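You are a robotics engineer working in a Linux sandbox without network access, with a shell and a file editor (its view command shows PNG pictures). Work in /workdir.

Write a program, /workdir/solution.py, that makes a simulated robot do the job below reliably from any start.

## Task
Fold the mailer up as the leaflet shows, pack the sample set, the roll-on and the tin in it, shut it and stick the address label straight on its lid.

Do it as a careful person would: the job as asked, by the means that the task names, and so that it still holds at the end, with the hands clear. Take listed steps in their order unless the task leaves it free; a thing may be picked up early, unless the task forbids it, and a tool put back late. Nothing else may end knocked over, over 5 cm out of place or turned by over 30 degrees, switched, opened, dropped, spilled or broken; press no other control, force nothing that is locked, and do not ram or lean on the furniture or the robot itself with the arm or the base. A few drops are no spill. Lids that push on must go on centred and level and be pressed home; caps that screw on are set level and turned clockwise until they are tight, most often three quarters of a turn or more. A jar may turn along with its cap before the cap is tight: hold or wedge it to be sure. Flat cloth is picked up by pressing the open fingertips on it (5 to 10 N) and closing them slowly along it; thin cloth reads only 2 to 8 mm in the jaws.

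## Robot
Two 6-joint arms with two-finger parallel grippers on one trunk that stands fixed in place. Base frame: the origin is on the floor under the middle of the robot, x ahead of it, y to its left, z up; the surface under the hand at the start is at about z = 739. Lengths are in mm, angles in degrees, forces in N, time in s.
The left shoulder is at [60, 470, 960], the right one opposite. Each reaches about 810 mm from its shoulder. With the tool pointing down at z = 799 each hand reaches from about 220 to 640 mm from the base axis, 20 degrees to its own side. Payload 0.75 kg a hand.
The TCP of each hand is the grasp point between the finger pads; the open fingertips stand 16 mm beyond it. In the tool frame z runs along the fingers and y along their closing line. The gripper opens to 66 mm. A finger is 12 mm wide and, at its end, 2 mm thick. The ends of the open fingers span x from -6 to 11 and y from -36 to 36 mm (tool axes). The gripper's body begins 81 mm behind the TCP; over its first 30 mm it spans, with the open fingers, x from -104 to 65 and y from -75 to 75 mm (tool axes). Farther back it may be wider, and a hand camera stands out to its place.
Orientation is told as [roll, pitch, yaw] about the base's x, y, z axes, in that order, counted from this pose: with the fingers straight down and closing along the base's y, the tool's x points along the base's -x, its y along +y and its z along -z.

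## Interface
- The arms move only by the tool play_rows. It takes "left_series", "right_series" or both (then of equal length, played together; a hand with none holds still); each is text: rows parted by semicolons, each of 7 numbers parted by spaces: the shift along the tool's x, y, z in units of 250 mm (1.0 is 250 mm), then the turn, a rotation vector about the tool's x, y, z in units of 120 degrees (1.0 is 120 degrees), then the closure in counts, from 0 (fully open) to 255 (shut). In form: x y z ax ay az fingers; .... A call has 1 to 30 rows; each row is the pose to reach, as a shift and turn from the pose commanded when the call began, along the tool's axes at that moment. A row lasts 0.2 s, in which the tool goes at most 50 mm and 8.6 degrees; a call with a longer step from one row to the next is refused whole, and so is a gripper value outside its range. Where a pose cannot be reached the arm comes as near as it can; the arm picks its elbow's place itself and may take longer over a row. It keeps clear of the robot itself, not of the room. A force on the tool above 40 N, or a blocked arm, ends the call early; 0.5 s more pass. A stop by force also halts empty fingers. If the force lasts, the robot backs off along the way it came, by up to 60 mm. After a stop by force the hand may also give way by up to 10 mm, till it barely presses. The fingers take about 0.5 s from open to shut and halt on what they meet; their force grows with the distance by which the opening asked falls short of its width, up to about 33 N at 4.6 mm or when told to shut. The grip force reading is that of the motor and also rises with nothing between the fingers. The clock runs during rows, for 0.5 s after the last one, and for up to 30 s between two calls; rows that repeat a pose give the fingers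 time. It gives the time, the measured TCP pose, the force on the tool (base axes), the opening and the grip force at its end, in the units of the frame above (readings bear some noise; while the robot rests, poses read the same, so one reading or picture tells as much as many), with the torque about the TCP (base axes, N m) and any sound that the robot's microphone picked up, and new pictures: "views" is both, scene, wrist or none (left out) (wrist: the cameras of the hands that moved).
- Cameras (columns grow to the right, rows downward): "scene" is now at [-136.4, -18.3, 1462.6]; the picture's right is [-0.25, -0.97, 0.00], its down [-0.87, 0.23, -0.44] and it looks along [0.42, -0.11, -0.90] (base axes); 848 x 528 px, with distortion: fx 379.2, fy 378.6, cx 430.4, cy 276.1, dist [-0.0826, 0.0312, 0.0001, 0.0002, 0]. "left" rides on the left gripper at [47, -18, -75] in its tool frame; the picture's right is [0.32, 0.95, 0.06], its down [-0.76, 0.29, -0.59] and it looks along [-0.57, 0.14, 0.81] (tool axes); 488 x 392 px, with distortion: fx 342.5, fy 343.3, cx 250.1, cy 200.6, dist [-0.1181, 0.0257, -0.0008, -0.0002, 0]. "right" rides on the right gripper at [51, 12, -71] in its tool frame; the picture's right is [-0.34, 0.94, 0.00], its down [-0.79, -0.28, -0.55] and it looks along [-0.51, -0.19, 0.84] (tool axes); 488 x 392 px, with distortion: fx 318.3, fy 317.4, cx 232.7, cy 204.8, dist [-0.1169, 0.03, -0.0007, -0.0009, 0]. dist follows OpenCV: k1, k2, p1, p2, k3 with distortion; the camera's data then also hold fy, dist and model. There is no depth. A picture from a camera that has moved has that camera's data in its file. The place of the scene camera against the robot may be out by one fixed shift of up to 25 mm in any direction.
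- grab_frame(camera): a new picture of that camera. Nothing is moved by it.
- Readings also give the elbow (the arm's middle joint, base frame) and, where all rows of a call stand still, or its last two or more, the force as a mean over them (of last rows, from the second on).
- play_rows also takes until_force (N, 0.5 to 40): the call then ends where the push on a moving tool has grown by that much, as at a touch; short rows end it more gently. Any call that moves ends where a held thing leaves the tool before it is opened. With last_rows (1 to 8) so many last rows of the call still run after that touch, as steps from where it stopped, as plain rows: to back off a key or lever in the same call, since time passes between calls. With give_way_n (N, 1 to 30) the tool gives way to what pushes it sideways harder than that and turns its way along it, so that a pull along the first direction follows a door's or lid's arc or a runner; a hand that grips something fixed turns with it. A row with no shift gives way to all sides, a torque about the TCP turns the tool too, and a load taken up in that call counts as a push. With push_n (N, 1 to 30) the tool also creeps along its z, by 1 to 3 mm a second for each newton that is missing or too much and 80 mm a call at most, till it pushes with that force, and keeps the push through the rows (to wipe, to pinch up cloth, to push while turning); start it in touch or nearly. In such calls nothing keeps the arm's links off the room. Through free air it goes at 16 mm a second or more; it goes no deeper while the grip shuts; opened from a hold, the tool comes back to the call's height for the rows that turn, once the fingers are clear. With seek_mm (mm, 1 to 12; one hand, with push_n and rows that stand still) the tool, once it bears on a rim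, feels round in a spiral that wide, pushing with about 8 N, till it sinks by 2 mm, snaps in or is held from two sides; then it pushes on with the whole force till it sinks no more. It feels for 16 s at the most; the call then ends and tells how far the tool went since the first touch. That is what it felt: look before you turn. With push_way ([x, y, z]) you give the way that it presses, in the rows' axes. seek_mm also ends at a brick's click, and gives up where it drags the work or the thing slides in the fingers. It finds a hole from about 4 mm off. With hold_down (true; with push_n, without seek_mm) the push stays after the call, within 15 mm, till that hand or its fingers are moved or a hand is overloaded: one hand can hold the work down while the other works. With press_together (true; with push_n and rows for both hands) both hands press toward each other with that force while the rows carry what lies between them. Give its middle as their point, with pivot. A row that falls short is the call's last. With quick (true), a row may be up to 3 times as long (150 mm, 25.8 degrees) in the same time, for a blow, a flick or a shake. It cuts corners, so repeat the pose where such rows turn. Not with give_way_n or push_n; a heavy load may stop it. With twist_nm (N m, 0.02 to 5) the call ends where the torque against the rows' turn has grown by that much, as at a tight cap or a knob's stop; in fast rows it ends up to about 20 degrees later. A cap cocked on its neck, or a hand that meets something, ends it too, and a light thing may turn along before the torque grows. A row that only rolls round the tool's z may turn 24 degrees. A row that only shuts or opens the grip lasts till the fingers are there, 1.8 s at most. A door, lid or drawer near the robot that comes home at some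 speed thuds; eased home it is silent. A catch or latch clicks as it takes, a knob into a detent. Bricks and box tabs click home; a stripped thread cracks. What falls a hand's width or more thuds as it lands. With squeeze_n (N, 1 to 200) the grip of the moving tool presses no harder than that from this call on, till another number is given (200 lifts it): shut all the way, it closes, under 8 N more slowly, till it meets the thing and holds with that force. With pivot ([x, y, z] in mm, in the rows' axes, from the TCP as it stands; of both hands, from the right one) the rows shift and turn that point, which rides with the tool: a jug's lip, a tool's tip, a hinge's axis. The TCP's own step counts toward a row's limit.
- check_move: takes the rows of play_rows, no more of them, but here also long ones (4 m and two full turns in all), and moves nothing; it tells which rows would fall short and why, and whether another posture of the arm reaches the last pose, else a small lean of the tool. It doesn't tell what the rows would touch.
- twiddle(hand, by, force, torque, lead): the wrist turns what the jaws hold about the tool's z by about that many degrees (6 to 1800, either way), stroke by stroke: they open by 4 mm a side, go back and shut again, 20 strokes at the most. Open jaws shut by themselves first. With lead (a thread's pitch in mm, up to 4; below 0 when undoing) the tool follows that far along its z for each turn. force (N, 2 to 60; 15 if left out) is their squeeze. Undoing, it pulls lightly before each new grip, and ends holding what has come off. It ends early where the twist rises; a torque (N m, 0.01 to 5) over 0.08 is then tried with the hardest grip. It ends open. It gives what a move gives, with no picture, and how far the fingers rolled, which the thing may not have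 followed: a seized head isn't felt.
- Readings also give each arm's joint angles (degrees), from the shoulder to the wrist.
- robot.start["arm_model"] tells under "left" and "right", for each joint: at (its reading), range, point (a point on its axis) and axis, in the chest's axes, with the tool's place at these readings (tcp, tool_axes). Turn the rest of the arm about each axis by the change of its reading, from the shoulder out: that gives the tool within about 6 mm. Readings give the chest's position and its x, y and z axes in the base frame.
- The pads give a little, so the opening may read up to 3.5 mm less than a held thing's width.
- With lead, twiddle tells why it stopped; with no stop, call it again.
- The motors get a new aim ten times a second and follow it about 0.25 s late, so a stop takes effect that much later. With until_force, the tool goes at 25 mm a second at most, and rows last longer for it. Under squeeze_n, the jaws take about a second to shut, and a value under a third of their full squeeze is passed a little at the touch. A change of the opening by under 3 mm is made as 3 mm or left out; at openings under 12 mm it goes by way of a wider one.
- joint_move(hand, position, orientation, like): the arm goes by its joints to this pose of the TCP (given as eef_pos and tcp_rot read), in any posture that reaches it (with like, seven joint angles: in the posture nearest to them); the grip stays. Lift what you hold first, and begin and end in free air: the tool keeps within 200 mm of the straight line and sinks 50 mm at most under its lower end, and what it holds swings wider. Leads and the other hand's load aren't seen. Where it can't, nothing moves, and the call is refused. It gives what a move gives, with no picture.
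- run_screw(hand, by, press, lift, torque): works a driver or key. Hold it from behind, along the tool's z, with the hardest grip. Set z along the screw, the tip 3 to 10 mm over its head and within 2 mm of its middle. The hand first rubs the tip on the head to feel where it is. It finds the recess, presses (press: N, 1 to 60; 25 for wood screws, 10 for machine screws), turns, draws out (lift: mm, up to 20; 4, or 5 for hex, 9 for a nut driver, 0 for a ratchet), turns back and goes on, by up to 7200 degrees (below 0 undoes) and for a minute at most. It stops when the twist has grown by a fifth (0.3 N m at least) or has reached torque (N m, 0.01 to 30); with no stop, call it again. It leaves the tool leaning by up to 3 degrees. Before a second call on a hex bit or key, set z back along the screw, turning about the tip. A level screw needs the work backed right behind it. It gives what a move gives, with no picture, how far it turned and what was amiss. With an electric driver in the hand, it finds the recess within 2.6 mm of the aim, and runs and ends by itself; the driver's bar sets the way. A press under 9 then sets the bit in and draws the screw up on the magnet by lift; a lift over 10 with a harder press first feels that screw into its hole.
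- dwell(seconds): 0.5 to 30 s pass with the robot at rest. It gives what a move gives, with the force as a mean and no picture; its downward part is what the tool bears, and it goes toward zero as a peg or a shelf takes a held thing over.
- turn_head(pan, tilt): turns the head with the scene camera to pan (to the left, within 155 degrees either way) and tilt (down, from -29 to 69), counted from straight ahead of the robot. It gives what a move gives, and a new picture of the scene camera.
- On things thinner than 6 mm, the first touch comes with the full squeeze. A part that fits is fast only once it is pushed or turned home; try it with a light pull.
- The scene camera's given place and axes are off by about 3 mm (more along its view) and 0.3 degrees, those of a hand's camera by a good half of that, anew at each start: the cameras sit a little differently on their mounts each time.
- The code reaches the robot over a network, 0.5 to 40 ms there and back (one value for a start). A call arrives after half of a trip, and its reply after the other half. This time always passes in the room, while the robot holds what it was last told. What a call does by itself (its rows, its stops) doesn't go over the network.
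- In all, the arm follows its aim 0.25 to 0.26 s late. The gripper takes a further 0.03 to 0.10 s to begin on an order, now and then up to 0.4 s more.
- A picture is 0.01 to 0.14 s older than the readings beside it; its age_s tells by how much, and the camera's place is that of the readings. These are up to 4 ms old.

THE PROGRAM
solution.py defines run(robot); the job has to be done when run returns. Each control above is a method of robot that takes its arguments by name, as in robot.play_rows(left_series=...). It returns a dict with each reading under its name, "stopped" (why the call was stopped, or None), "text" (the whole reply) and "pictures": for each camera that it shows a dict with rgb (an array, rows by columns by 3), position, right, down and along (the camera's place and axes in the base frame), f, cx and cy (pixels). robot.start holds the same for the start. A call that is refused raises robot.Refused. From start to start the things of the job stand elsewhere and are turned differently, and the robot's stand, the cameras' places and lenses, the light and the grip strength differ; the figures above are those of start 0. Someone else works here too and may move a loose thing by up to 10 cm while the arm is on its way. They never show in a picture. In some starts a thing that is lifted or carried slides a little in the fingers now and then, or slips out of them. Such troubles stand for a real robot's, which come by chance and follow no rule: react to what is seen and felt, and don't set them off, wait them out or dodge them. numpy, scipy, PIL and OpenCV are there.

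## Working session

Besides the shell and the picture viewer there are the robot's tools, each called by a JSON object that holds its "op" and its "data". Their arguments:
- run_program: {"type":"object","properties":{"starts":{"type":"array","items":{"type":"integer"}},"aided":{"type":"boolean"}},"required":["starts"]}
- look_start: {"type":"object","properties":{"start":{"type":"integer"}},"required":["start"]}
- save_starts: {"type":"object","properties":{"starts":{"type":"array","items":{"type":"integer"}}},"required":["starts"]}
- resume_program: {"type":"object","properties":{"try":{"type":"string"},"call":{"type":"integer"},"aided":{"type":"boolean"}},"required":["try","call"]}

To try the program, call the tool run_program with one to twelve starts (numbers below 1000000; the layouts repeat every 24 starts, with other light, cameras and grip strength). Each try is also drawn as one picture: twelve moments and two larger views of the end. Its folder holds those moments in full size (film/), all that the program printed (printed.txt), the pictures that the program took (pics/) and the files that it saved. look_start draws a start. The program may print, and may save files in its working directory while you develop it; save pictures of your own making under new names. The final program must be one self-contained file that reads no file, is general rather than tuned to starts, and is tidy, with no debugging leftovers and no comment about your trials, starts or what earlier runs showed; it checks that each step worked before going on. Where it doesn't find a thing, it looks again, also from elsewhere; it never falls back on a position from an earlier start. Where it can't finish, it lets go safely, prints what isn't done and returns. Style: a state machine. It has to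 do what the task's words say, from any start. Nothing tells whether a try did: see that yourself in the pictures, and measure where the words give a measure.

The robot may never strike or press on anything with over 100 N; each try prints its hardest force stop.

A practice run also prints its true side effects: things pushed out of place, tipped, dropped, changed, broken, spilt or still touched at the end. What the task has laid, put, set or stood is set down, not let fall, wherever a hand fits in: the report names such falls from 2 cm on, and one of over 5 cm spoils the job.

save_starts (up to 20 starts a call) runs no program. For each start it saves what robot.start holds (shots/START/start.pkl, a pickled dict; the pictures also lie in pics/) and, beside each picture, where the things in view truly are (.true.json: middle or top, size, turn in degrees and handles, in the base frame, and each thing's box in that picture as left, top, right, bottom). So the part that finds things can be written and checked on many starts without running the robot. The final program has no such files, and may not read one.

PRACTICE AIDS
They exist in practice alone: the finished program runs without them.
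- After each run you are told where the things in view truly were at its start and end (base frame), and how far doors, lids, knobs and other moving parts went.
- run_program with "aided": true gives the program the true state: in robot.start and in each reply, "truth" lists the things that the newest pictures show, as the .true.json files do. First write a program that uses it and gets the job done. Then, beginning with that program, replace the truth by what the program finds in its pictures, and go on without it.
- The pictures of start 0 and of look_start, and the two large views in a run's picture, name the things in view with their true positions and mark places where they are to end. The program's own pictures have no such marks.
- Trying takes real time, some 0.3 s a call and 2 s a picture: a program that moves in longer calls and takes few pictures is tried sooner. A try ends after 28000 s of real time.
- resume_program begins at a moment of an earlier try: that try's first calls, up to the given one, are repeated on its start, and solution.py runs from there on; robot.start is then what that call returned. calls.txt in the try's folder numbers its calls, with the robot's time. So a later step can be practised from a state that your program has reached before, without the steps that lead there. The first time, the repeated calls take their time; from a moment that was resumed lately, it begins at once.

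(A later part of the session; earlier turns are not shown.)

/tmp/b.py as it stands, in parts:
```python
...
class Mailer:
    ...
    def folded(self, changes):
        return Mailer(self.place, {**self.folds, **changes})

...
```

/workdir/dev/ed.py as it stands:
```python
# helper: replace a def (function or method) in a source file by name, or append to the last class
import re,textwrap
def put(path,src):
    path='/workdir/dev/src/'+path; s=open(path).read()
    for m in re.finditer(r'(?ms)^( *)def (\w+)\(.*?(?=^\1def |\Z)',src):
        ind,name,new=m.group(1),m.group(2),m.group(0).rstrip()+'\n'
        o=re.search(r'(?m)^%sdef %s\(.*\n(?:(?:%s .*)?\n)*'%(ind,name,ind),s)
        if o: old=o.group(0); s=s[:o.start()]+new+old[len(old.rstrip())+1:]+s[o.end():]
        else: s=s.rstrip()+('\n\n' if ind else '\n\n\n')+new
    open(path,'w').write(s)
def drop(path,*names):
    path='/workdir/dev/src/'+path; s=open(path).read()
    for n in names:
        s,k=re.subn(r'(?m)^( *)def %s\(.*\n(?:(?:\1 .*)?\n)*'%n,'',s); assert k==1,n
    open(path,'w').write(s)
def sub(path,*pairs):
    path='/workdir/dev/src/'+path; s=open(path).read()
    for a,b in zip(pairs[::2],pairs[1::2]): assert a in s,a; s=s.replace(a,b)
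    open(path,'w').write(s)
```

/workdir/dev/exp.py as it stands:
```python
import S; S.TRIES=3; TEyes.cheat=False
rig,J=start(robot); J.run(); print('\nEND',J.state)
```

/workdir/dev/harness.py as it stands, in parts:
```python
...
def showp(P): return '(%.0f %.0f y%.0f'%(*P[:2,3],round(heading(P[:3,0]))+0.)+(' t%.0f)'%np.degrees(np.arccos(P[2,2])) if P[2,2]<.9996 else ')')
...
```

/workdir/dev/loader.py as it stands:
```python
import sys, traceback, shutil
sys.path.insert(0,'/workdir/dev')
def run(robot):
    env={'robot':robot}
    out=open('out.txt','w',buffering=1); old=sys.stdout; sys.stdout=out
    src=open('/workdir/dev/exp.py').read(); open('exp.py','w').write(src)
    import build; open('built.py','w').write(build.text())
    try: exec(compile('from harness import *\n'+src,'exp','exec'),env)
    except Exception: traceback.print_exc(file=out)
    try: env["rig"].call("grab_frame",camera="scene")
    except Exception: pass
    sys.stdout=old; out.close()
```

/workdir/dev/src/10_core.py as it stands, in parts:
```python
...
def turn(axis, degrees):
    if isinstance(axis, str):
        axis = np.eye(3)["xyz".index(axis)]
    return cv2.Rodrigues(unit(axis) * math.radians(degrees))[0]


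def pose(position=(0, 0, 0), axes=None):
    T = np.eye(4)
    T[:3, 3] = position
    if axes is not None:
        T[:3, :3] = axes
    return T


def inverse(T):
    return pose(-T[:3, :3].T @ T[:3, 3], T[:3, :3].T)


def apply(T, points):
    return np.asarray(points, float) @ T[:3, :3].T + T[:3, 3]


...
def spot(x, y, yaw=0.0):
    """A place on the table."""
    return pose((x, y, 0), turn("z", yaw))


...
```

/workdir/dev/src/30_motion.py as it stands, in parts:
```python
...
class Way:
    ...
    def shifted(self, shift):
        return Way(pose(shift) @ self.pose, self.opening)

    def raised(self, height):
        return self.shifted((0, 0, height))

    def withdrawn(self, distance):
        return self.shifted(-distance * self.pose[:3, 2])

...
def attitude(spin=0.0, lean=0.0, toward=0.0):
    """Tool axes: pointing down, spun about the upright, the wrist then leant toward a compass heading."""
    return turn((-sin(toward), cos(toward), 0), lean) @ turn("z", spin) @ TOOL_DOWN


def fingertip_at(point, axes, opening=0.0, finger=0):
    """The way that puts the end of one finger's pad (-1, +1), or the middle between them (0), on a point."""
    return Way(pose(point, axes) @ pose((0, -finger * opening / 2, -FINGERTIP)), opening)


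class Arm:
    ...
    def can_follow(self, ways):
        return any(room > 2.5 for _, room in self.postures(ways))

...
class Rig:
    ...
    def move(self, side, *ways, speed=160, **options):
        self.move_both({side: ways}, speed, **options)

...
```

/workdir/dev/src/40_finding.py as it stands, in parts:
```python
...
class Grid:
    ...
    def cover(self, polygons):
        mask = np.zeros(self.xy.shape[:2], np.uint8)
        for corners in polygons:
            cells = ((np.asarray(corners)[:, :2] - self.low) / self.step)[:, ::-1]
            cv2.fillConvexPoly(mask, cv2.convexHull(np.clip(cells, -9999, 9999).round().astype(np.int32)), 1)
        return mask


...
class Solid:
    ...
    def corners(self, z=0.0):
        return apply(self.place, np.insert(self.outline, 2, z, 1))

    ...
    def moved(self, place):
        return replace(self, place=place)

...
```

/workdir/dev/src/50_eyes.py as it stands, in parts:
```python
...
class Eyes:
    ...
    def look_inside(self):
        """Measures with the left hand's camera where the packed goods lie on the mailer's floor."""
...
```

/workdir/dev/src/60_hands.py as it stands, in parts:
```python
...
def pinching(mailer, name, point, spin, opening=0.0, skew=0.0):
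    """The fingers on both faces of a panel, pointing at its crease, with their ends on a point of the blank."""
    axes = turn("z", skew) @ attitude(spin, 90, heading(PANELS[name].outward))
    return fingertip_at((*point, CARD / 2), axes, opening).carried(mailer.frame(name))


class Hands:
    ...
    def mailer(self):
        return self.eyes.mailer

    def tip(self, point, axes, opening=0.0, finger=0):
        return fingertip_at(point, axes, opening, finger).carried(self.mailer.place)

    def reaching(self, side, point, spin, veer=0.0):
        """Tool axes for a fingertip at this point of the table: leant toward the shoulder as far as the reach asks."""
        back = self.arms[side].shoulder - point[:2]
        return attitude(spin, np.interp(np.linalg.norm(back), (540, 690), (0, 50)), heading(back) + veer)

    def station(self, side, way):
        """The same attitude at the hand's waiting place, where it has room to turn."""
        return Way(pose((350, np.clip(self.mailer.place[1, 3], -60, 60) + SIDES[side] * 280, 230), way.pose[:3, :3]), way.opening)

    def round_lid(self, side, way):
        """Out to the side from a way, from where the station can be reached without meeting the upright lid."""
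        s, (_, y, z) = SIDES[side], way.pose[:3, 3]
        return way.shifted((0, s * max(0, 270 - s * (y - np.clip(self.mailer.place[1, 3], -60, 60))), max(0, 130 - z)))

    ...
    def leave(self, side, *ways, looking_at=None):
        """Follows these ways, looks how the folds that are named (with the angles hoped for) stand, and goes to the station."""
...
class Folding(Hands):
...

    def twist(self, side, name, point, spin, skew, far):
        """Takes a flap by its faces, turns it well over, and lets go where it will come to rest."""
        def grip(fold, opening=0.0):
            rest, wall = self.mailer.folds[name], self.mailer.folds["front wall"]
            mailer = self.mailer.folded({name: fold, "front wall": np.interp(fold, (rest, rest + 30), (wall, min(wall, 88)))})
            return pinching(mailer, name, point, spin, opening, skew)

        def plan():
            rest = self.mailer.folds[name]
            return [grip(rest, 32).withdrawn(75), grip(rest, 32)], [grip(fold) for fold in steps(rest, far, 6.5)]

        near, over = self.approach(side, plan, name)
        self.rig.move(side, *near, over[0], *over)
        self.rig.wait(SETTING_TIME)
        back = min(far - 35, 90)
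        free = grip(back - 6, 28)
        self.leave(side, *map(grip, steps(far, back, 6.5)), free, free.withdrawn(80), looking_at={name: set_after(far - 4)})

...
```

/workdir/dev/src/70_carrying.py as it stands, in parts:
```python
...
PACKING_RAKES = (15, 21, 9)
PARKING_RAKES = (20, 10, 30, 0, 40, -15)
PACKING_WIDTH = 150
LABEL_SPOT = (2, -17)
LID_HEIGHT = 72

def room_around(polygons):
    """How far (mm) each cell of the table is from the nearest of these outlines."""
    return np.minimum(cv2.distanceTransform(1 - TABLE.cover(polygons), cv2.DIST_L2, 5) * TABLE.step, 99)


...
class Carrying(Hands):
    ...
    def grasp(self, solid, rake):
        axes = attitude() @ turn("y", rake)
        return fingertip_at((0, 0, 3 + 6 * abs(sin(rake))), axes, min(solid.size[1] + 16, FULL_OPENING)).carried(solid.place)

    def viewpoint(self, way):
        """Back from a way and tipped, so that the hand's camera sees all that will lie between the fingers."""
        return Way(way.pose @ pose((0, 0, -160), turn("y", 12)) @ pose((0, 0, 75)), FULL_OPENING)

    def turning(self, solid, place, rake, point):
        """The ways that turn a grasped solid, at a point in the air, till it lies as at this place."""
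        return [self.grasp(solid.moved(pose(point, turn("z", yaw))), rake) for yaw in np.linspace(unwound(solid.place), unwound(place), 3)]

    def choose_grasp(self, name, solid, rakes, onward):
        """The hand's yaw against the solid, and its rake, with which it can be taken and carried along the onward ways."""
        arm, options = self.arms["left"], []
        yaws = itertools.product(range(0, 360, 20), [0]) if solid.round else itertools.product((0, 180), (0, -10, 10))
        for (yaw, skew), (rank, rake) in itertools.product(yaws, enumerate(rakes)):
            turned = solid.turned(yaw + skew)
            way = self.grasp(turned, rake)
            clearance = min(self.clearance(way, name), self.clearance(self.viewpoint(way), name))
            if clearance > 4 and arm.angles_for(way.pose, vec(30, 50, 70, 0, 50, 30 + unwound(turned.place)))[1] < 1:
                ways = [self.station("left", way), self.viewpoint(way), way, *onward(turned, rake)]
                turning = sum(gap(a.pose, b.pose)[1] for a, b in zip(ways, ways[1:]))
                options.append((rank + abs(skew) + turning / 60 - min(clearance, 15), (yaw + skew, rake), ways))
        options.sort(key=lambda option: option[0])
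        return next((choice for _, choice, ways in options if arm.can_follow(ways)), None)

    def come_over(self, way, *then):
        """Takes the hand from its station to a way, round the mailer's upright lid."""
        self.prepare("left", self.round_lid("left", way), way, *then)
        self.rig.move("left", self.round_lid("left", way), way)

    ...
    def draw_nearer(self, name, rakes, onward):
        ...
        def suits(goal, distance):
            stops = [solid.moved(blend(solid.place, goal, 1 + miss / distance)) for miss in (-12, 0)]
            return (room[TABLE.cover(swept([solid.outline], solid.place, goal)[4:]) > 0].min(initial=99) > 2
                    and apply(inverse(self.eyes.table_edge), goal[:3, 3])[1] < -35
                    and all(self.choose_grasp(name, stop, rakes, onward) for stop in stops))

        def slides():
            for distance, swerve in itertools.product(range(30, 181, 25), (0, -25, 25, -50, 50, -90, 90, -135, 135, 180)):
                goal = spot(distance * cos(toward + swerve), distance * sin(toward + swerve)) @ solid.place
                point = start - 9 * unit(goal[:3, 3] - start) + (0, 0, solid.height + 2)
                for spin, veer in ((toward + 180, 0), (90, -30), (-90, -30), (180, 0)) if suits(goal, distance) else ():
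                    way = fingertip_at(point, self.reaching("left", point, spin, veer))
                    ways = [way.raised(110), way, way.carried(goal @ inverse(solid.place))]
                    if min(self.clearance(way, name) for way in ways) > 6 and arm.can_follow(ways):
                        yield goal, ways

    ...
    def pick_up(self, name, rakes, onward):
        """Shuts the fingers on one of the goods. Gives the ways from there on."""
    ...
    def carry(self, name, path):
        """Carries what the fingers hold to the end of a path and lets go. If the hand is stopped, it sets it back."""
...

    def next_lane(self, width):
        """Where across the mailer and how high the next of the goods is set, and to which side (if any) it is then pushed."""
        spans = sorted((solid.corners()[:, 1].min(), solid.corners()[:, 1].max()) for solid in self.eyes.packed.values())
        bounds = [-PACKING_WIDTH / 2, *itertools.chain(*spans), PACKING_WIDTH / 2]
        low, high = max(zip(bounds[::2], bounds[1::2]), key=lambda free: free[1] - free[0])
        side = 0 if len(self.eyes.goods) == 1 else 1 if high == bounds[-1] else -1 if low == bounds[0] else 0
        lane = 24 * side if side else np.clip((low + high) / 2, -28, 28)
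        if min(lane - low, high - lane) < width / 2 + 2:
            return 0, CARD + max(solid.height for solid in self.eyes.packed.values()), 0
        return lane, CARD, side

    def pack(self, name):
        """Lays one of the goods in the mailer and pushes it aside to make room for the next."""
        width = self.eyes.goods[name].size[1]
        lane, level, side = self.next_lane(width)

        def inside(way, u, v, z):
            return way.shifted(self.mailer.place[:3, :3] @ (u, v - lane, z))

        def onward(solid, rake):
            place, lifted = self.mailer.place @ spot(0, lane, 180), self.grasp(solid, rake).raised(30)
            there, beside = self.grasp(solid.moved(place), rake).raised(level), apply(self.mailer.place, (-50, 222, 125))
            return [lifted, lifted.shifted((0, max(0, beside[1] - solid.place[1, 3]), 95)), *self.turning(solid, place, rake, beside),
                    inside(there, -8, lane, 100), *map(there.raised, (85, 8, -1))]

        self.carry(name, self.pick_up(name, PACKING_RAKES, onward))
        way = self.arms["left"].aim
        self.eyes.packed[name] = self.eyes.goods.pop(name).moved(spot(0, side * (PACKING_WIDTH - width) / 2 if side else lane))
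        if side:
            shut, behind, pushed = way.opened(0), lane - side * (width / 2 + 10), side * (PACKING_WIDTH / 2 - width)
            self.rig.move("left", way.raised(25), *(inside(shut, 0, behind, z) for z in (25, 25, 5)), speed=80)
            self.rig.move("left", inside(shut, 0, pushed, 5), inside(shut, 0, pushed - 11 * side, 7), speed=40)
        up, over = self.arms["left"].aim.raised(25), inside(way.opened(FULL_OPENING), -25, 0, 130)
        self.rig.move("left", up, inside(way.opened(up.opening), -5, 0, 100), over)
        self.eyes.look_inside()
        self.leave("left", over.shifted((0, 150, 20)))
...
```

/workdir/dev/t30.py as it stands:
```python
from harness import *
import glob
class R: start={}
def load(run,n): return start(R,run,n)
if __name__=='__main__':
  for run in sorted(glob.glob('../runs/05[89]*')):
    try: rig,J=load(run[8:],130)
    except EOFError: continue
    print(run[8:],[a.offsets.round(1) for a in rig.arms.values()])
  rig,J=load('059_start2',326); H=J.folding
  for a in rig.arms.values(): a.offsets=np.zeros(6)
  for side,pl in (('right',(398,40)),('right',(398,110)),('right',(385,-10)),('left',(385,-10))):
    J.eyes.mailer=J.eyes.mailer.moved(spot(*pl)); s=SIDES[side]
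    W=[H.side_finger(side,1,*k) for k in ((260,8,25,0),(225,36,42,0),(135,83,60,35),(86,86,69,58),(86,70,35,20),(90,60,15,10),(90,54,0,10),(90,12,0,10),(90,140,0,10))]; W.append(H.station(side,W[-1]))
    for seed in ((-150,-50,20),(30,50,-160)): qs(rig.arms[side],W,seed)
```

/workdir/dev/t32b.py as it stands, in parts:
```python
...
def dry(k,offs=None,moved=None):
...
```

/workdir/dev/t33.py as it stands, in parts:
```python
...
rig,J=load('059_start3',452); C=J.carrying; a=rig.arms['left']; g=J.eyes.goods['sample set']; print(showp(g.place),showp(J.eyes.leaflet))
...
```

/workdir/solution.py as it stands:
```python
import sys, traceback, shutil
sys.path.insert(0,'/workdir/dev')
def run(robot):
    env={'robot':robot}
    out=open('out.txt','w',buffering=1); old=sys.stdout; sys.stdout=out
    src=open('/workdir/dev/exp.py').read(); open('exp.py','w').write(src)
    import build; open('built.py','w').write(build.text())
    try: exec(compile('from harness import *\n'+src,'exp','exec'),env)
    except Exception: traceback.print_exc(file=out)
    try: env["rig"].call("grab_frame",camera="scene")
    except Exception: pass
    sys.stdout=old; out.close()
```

```bash
cd /workdir/dev; cat t33.py; cat > e_.py <<'E'
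from ed import *
sub('70_carrying.py','PACKING_WIDTH = 150\n','PACKING_WIDTH = 150\nPACKING_TILT = 14\n')
put('70_carrying.py','''
    def next_lane(self, width):
        """Where in the mailer the next of the goods is let go. Beside a wall it is tilted, to keep the hand off that wall."""
        packed = self.eyes.packed.values()
        spans = sorted((solid.corners()[:, 1].min(), solid.corners()[:, 1].max()) for solid in packed)
        bounds = [-PACKING_WIDTH / 2, *itertools.chain(*spans), PACKING_WIDTH / 2]
        low, high = max(zip(bounds[::2], bounds[1::2]), key=lambda free: free[1] - free[0])
        if high - low < width + 9:
            widest = max(packed, key=lambda solid: solid.size[1])
            middle, level = widest.place[1, 3], CARD + max(solid.height for solid in packed)
            middle -= np.clip(middle, -8, 8)
        elif len(self.eyes.goods) > 1:
            middle, level = max((high - width / 2, low + width / 2), key=abs), CARD
        else:
            middle, level = np.clip(0, *sorted((low + width / 2 + 12, high - width / 2 - 12))), CARD
        side, tilt = np.sign(middle), np.interp(abs(middle) + width / 2, (54, PACKING_WIDTH / 2), (0, PACKING_TILT))
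        return pose((0, middle - side * width / 2, level), turn("x", side * tilt)) @ spot(0, side * width / 2, 180)

    def pack(self, name):
        lane = self.next_lane(self.eyes.goods[name].size[1])

        def onward(solid, rake):
            place, lifted = self.mailer.place @ lane, self.grasp(solid, rake).raised(30)
            there, beside = self.grasp(solid.moved(place), rake), apply(self.mailer.place, (-50, 222, 125))
            return [lifted, lifted.shifted((0, max(0, beside[1] - solid.place[1, 3]), 95)), *self.turning(solid, place, rake, beside),
                    there.shifted((-8, 0, 100)), *map(there.raised, (85, 20, -1))]

        self.carry(name, self.pick_up(name, PACKING_RAKES, onward))
        way = self.arms["left"].aim
        self.eyes.packed[name] = self.eyes.goods.pop(name).moved(spot(*lane[:2, 3]))
        over = self.tip((-25, 0, 137), attitude(180) @ turn("y", PACKING_RAKES[0]), FULL_OPENING)
        self.rig.move("left", way.withdrawn(25), way.withdrawn(100).shifted((15, 0, 0)), over)
        self.eyes.look_inside()
        self.leave("left", over.shifted((0, 150, 20)))
''')
E
echo
```

```text
from t30 import *
for run in sorted(glob.glob('../runs/05[89]*')):
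    try: rig,J=load(run[8:],130)
    except EOFError: continue
    o=[]
    for a in rig.arms.values():
      s=SIDES[a.side]; o.append(iv(a.offsets))
      for lean in (0,15,21,30,40):
        lo,hi=400,800
        for i in range(7):
            r=(lo+hi)/2; p=a.shoulder+r*vec(cos(30),-s*sin(30)); ok=a.can_follow([fingertip_at((*p,5),attitude(s*-30,lean,s*150))])
            lo,hi=(r,hi) if ok else (lo,r)
        o.append('%.0f'%lo)
    print(run[8:],*o)
rig,J=load('059_start3',452); C=J.carrying; a=rig.arms['left']; g=J.eyes.goods['sample set']; print(showp(g.place),showp(J.eyes.leaflet))
for r in (15,21,30): w=C.grasp(g,r); print(r,C.clearance(w,'sample set'),C.clearance(C.viewpoint(w),'sample set'),[(iv(q),round(x,1)) for q,x in a.postures([w])][:1])
```

```bash
cd /workdir/dev; cat > e_.py <<'E'
from ed import *
sub('70_carrying.py','PACKING_WIDTH = 150\n','PACKING_WIDTH = 152\nPACKING_TILT = 15\n')
put('70_carrying.py','''
    def next_lane(self, width):
        """Where in the mailer the next of the goods is let go. Beside a wall it is tilted, to keep the hand off that wall."""
        spans = sorted((solid.corners()[:, 1].min(), solid.corners()[:, 1].max()) for solid in self.eyes.packed.values())
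        bounds = [-PACKING_WIDTH / 2, *itertools.chain(*spans), PACKING_WIDTH / 2]
        low, high = max(zip(bounds[::2], bounds[1::2]), key=lambda free: free[1] - free[0])
        if high - low < width + 11:
            return pose((0, 0, CARD + max(solid.height for solid in self.eyes.packed.values())), turn("z", 180))
        middle = max(high - width / 2, low + width / 2, key=abs) if len(self.eyes.goods) > 1 else (low + high) / 2
        side, tilt = np.sign(middle), np.interp(abs(middle) + width / 2, (54, PACKING_WIDTH / 2), (0, PACKING_TILT))
        return pose((0, middle - side * width / 2, CARD), turn("x", side * tilt)) @ spot(0, side * width / 2, 180)

    def pack(self, name):
        lane = self.next_lane(self.eyes.goods[name].size[1])

        def onward(solid, rake):
            place, lifted = self.mailer.place @ lane, self.grasp(solid, rake).raised(30)
            there, beside = self.grasp(solid.moved(place), rake), apply(self.mailer.place, (-50, 222, 125))
            return [lifted, lifted.shifted((0, max(0, beside[1] - solid.place[1, 3]), 95)), *self.turning(solid, place, rake, beside),
                    there.shifted((-8, 0, 100)), *map(there.raised, (85, 8, -1))]

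        self.carry(name, self.pick_up(name, PACKING_RAKES, onward))
        self.eyes.packed[name] = self.eyes.goods.pop(name).moved(spot(*lane[:2, 3]))
        over = self.tip((-25, 0, 137), attitude(180) @ turn("y", PACKING_RAKES[0]), FULL_OPENING)
        self.rig.move("left", *map(self.arms["left"].aim.raised, (25, 90)), over)
        self.eyes.look_inside()
        self.leave("left", over.shifted((0, 150, 20)))
''')
sub('70_carrying.py','''                for spin, veer in ((toward + 180, 0), (90, -30), (-90, -30), (180, 0)) if suits(goal, distance) else ():
                    way = fingertip_at(point, self.reaching("left", point, spin, veer))
''','''                for axes in attitudes(point) if suits(goal, distance) else ():
                    way = fingertip_at(point, axes)
''','''        def slides():
''','''        def attitudes(point):
            yield from (self.reaching("left", point, spin, veer) for spin, veer in ((toward + 180, 0), (90, -30), (-90, -30), (180, 0)))
            yield from (attitude(spin, lean, way) for lean in (30, 50) for way in (0, 45, 90) for spin in (0, 90, -90))

        def slides():
''')
sub('60_hands.py','''    def twist(self, side, name, point, spin, skew, far):
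        """Takes a flap by its faces, turns it well over, and lets go where it will come to rest."""
        def grip(fold, opening=0.0):
            rest, wall = self.mailer.folds[name], self.mailer.folds["front wall"]
            mailer = self.mailer.folded({name: fold, "front wall": np.interp(fold, (rest, rest + 30), (wall, min(wall, 88)))})
            return pinching(mailer, name, point, spin, opening, skew)
''','''    def twist(self, side, name, point, spin, skew, far):
        """Takes a flap by its faces, turns it well over, and lets go where it will come to rest.

        A front wall that nothing holds yet is led inward meanwhile, as the bent ear would push it out."""
        def grip(fold, opening=0.0):
            rest, wall = self.mailer.folds[name], self.mailer.folds["front wall"]
            wall = np.interp(fold, (rest, rest + 30), (wall, min(wall, 88))) + (name == "right front ear") * np.interp(fold, (100, far), (0, 8))
            return pinching(self.mailer.folded({name: fold, "front wall": wall}), name, point, spin, opening, skew)
''')
E
python3 e_.py; time python3 t32b.py "range(12)"
```

```text
0 67s carry 38s PACK carry:191/lwt=5 carry:191/liw=4 carry:191/riw=4 carry:181/tf=4 carry:181/lid=4 carry:191/lid=4 pack:229/lid=4 pack:229/tf=4
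1 78s carry 49s PACK carry:181/fw=5 carry:191/fw=5 carry:191/lwt=5 carry:191/liw=4 carry:191/riw=5
2 117s carry 69s DRAW s(534 1 y-124) PACK carry:191/lwt=5 carry:191/liw=4 carry:191/riw=5
3 99s carry 62s PACK carry:181/tf=3 carry:181/lid=4 carry:191/lid=4 carry:191/liw=5 pack:229/lid=4 pack:229/tf=4 carry:191/riw=5
4 75s carry 45s PACK carry:191/lwt=5 carry:191/liw=4 carry:191/riw=5
5 75s carry 43s PACK carry:181/leaflet=4 carry:191/leaflet=4 carry:191/liw=4 carry:191/riw=5
6 74s carry 44s PACK carry:191/liw=5 carry:191/riw=5
7 83s carry 51s PACK carry:181/lid=4 carry:181/tf=4 carry:191/lid=4 carry:191/liw=5 pack:229/lid=4 pack:229/tf=4 carry:191/riw=5
8 72s carry 37s PACK DRAW r(555 265 y-30) carry:191/liw=5 carry:181/lid=4 carry:181/tf=4 carry:191/lid=4 carry:191/riw=5 pack:229/lid=4 pack:229/tf=4
9 103s carry 60s DRAW s(572 109 y55) PACK carry:191/liw=4 carry:191/rwt=5 carry:191/riw=4
10 76s carry 41s PACK carry:191/liw=5 carry:191/rwt=5 carry:191/riw=4 carry:181/lid=4 carry:181/tf=4 carry:191/lid=4 pack:229/lid=4 pack:229/tf=4
11 136s carry 74s PACK carry:181/tf=3 carry:181/lid=4 carry:191/lid=4 carry:191/liw=5 pack:229/lid=4 pack:229/tf=4 carry:191/riw=5
real	1m11.461s
user	1m11.492s
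sys	0m0.087s
```

```bash
cd /workdir/dev; cat > t36.py <<'E'
# dry run with goods moved at random before packing
from t32b import *
import t32b
rng=np.random.default_rng(int(sys.argv[1]))
def mover(e):
    n=rng.choice(list(e.goods)); g=e.goods[n]
    room=room_around([e.mailer.corners()[0]]+[o.corners() for k,o in e.goods.items() if k!=n])
    while True:
        d,a=rng.uniform(40,100),rng.uniform(0,360); h=g.moved(spot(d*cos(a),d*sin(a))@g.place@spot(0,0,rng.uniform(-30,30))); c=h.corners()
        if c[:,0].min()>192 and room[TABLE.cover([c])>0].min()>4 and apply(inverse(e.table_edge),c)[:,1].max()<0 and apply(inverse(e.leaflet),c)[:,1].max()<-15: break
    e.goods[n]=h; e.rig.J.log.append('MOVED %s%s'%(n[0],showp(h.place)))
V=t32b.V=False
import io,contextlib
for k in range(12):
    b=io.StringIO(); t=time.time()
    with contextlib.redirect_stdout(b): dry(k,vec(-1,0,0,2,2,0),mover)
    s=b.getvalue(); print(k,'%.0fs'%(time.time()-t),re.sub(r' \S+=\d+','',s[s.index('MOVED'):]).strip(),*re.findall(r'\S+=[01]\b',s),flush=True)
E
(python3 t36.py 1 > o1 2>&1; python3 t36.py 3 >> o1 2>&1) & (python3 t36.py 2 > o2 2>&1; python3 t36.py 4 >> o2 2>&1); wait; cat o1 o2 | grep -E "DRAW|TROUB|=|Error"; grep -a -h -E "(tin|roll|samp)\(" ../runs/062_start{5,9,11}/out.txt | grep -a -E "pick_up|come_over|look_cl" | cut -c1-150 | head -20
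```

```text
1 3s MOVED r(463 160 y115) DRAW r(463 160 y115)
2 11s MOVED r(428 178 y67) DRAW r(428 178 y67)
3 7s MOVED t(547 16 y132) DRAW t(547 16 y132)
7 6s MOVED r(620 81 y106) DRAW r(620 81 y106) TROUBLE the left arm has no posture for [572. 114.  28.]
8 5s MOVED s(257 261 y71) DRAW r(555 265 y-30)
9 10s MOVED r(597 187 y127) DRAW s(554 156 y125)
11 11s MOVED s(628 92 y133) DRAW s(628 92 y133) TROUBLE the left arm has no posture for [580. 125.  28.]
8 4s MOVED t(447 213 y146) DRAW r(555 265 y-30)
11 10s MOVED s(633 136 y101) DRAW s(633 136 y101)
6 21s MOVED r(497 81 y-14) DRAW r(497 81 y-14) TROUBLE the roll-on lies where it cannot be grasped
7 6s MOVED r(645 155 y96) DRAW r(645 155 y96)
8 4s MOVED s(306 254 y67) DRAW r(555 265 y-30)
11 9s MOVED r(489 110 y93) DRAW r(489 110 y93) carry:191/riw=1
2 11s MOVED r(451 176 y98) DRAW r(451 176 y98)
  95 131s come_over:105 (308 10 y30) samp(547,280,8 y144 t0) roll(367,304,8 y157 t0) tin(292,272,8 y-108 t0) addr(415,-348,74 y-95 t0) q 30,-22,139,10
  101 137s pick_up:165 samp(547,280,8 y143 t0) [L lag 2,-1,0 F -4,1,3 o51]
  125 163s pick_up:166 samp(499,306,8 y90 t0)
  147 183s pick_up:165 samp(496,304,8 y90 t0) [L lag -2,0,-3 F 0,0,2 o51]
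  170 205s pick_up:165 roll(366,303,8 y157 t0) [L lag -2,0,-1 F -1,-1,0 o33]
  193 231s pick_up:165 tin(290,273,8 y-108 t0) [L lag -3,1,-1 F -2,1,3 o48]
  194 233s pick_up:166 tin(291,272,8 y-108 t0)
  503 803s pick_up:162 tin(223,251,8 y-104 t0) [L lag -1,3,0 F 0,-1,2 o66]
  504 804s pick_up:163 tin(222,250,8 y-104 t0) [L lag 0,3,-1 F 2,-1,3 o66]
  518 820s pick_up:165 tin(222,251,8 y-103 t0) [L lag -3,1,-2 F 2,-2,3 o48]
  578 897s pick_up:165 roll(557,306,8 y-89 t0) [L lag -1,2,-1 F -6,3,2 o31]
  579 898s pick_up:166 roll(558,305,8 y-90 t0)
  95 132s come_over:105 (265 -54 y-36) samp(575,107,8 y55 t0) roll(450,182,8 y-39 t0) tin(262,181,8 y109 t0) addr(545,-380,76 y-79 t0) q 40,19,86,1,96
  99 136s pick_up:162 roll(405,215,8 y-39 t0) [L lag 0,2,2 F 7,-4,-4 o48]
  100 138s pick_up:163 roll(400,219,8 y-39 t0) [L lag -1,4,0 F -2,2,2 o48]
  117 158s pick_up:165 roll(401,220,8 y-39 t0) [L lag 0,1,-3 F -1,1,-1 o31]
  118 160s pick_up:166 roll(400,220,8 y-39 t0)
  141 188s pick_up:166 tin(263,180,8 y109 t0)
  89 125s come_over:105 (293 -207 y22) samp(496,32,8 y-92 t0) roll(363,103,8 y-45 t0) tin(513,150,8 y43 t0) addr(566,-426,76 y-94 t0) q 34,-8,122,20,3
  118 155s pick_up:165 tin(534,158,8 y48 t0) [L lag -1,-1,-1 F -3,3,1 o48]
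```

```bash
cd /workdir/dev; cat > e_.py <<'E'
from ed import *
sub('70_carrying.py','''(attitude(spin, lean, way) for lean in (30, 50) for way in (0, 45, 90) for spin in (0, 90, -90))''',
'''(attitude(way + spin, lean, way) for lean in (30, 50, 62) for way in (0, 45, 75, 95) for spin in (0, -90, 180))''',
'''and arm.can_follow(ways):
                        yield goal, ways''','''and self.can_come_over(*ways):
                        yield goal, ways''',
'''    def come_over(self, way, *then):
''','''    def can_come_over(self, way, *then):
        return self.arms["left"].can_follow([self.station("left", way), self.round_lid("left", way), way, *then])

    def come_over(self, way, *then):
''',
'''                ways = [self.station("left", way), self.viewpoint(way), way, *onward(turned, rake)]
''','''                ways = [self.viewpoint(way), way, *onward(turned, rake)]
''','''in options if arm.can_follow(ways)), None)''','''in options if self.can_come_over(*ways)), None)''')
E
python3 e_.py; (python3 t36.py 1 > o1 2>&1; python3 t36.py 5 >> o1 2>&1;python3 t36.py 7 >> o1 2>&1) & (python3 t36.py 2 > o2 2>&1; python3 t36.py 6 >> o2 2>&1;python3 t36.py 8 >> o2 2>&1); wait; cat o1 o2 | grep -E "DRAW|TROUB|=|Error"
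```

```text
1 3s MOVED r(463 160 y115) DRAW r(463 160 y115)
2 11s MOVED r(428 178 y67) DRAW r(428 178 y67)
3 7s MOVED t(547 16 y132) DRAW t(547 16 y132)
7 6s MOVED r(620 81 y106) DRAW r(620 81 y106)
8 4s MOVED s(257 261 y71) DRAW r(555 265 y-30)
9 10s MOVED r(597 187 y127) DRAW s(554 156 y125)
11 13s MOVED s(628 92 y133) DRAW s(628 92 y133)
4 4s MOVED t(479 146 y98) carry:184/llw=0
7 10s MOVED s(512 49 y150) DRAW s(512 49 y150) TROUBLE the sample set lies where it cannot be grasped
9 12s MOVED s(512 114 y125) DRAW s(512 114 y125)
10 5s MOVED r(603 206 y76) DRAW r(603 206 y76)
11 10s MOVED s(627 109 y119) DRAW s(627 109 y119)
0 3s MOVED t(589 213 y43) carry:184/tf=0
2 13s MOVED r(463 127 y119) DRAW r(463 127 y119)
4 7s MOVED t(473 75 y126) DRAW t(473 75 y126)
7 8s MOVED s(550 -10 y130) DRAW s(550 -10 y130)
8 4s MOVED t(455 241 y150) DRAW r(555 265 y-30)
11 18s MOVED t(497 37 y122) DRAW t(497 37 y122)
6 8s MOVED r(497 81 y-14) DRAW r(497 81 y-14)
7 6s MOVED r(645 155 y96) DRAW r(645 155 y96)
8 4s MOVED s(306 254 y67) DRAW r(555 265 y-30)
11 10s MOVED r(489 110 y93) DRAW r(489 110 y93) carry:194/riw=1
2 12s MOVED r(469 154 y79) DRAW r(469 154 y79)
7 6s MOVED s(492 131 y127) DRAW s(492 131 y127)
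8 5s MOVED s(271 273 y108) DRAW r(555 265 y-30)
9 10s MOVED s(462 161 y124) DRAW s(462 161 y124)
11 9s MOVED r(484 146 y70) carry:194/liw=1
2 14s MOVED t(603 83 y137) DRAW t(603 83 y137)
7 5s MOVED t(473 134 y152) DRAW t(473 134 y152)
8 5s MOVED s(337 254 y71) DRAW r(555 265 y-30)
10 5s MOVED r(606 223 y92) DRAW r(606 223 y92)
11 9s MOVED r(485 138 y85) carry:194/liw=1
```

```bash
cd /workdir; cp dev/loader.py solution.py
```

```text
(no output)
```

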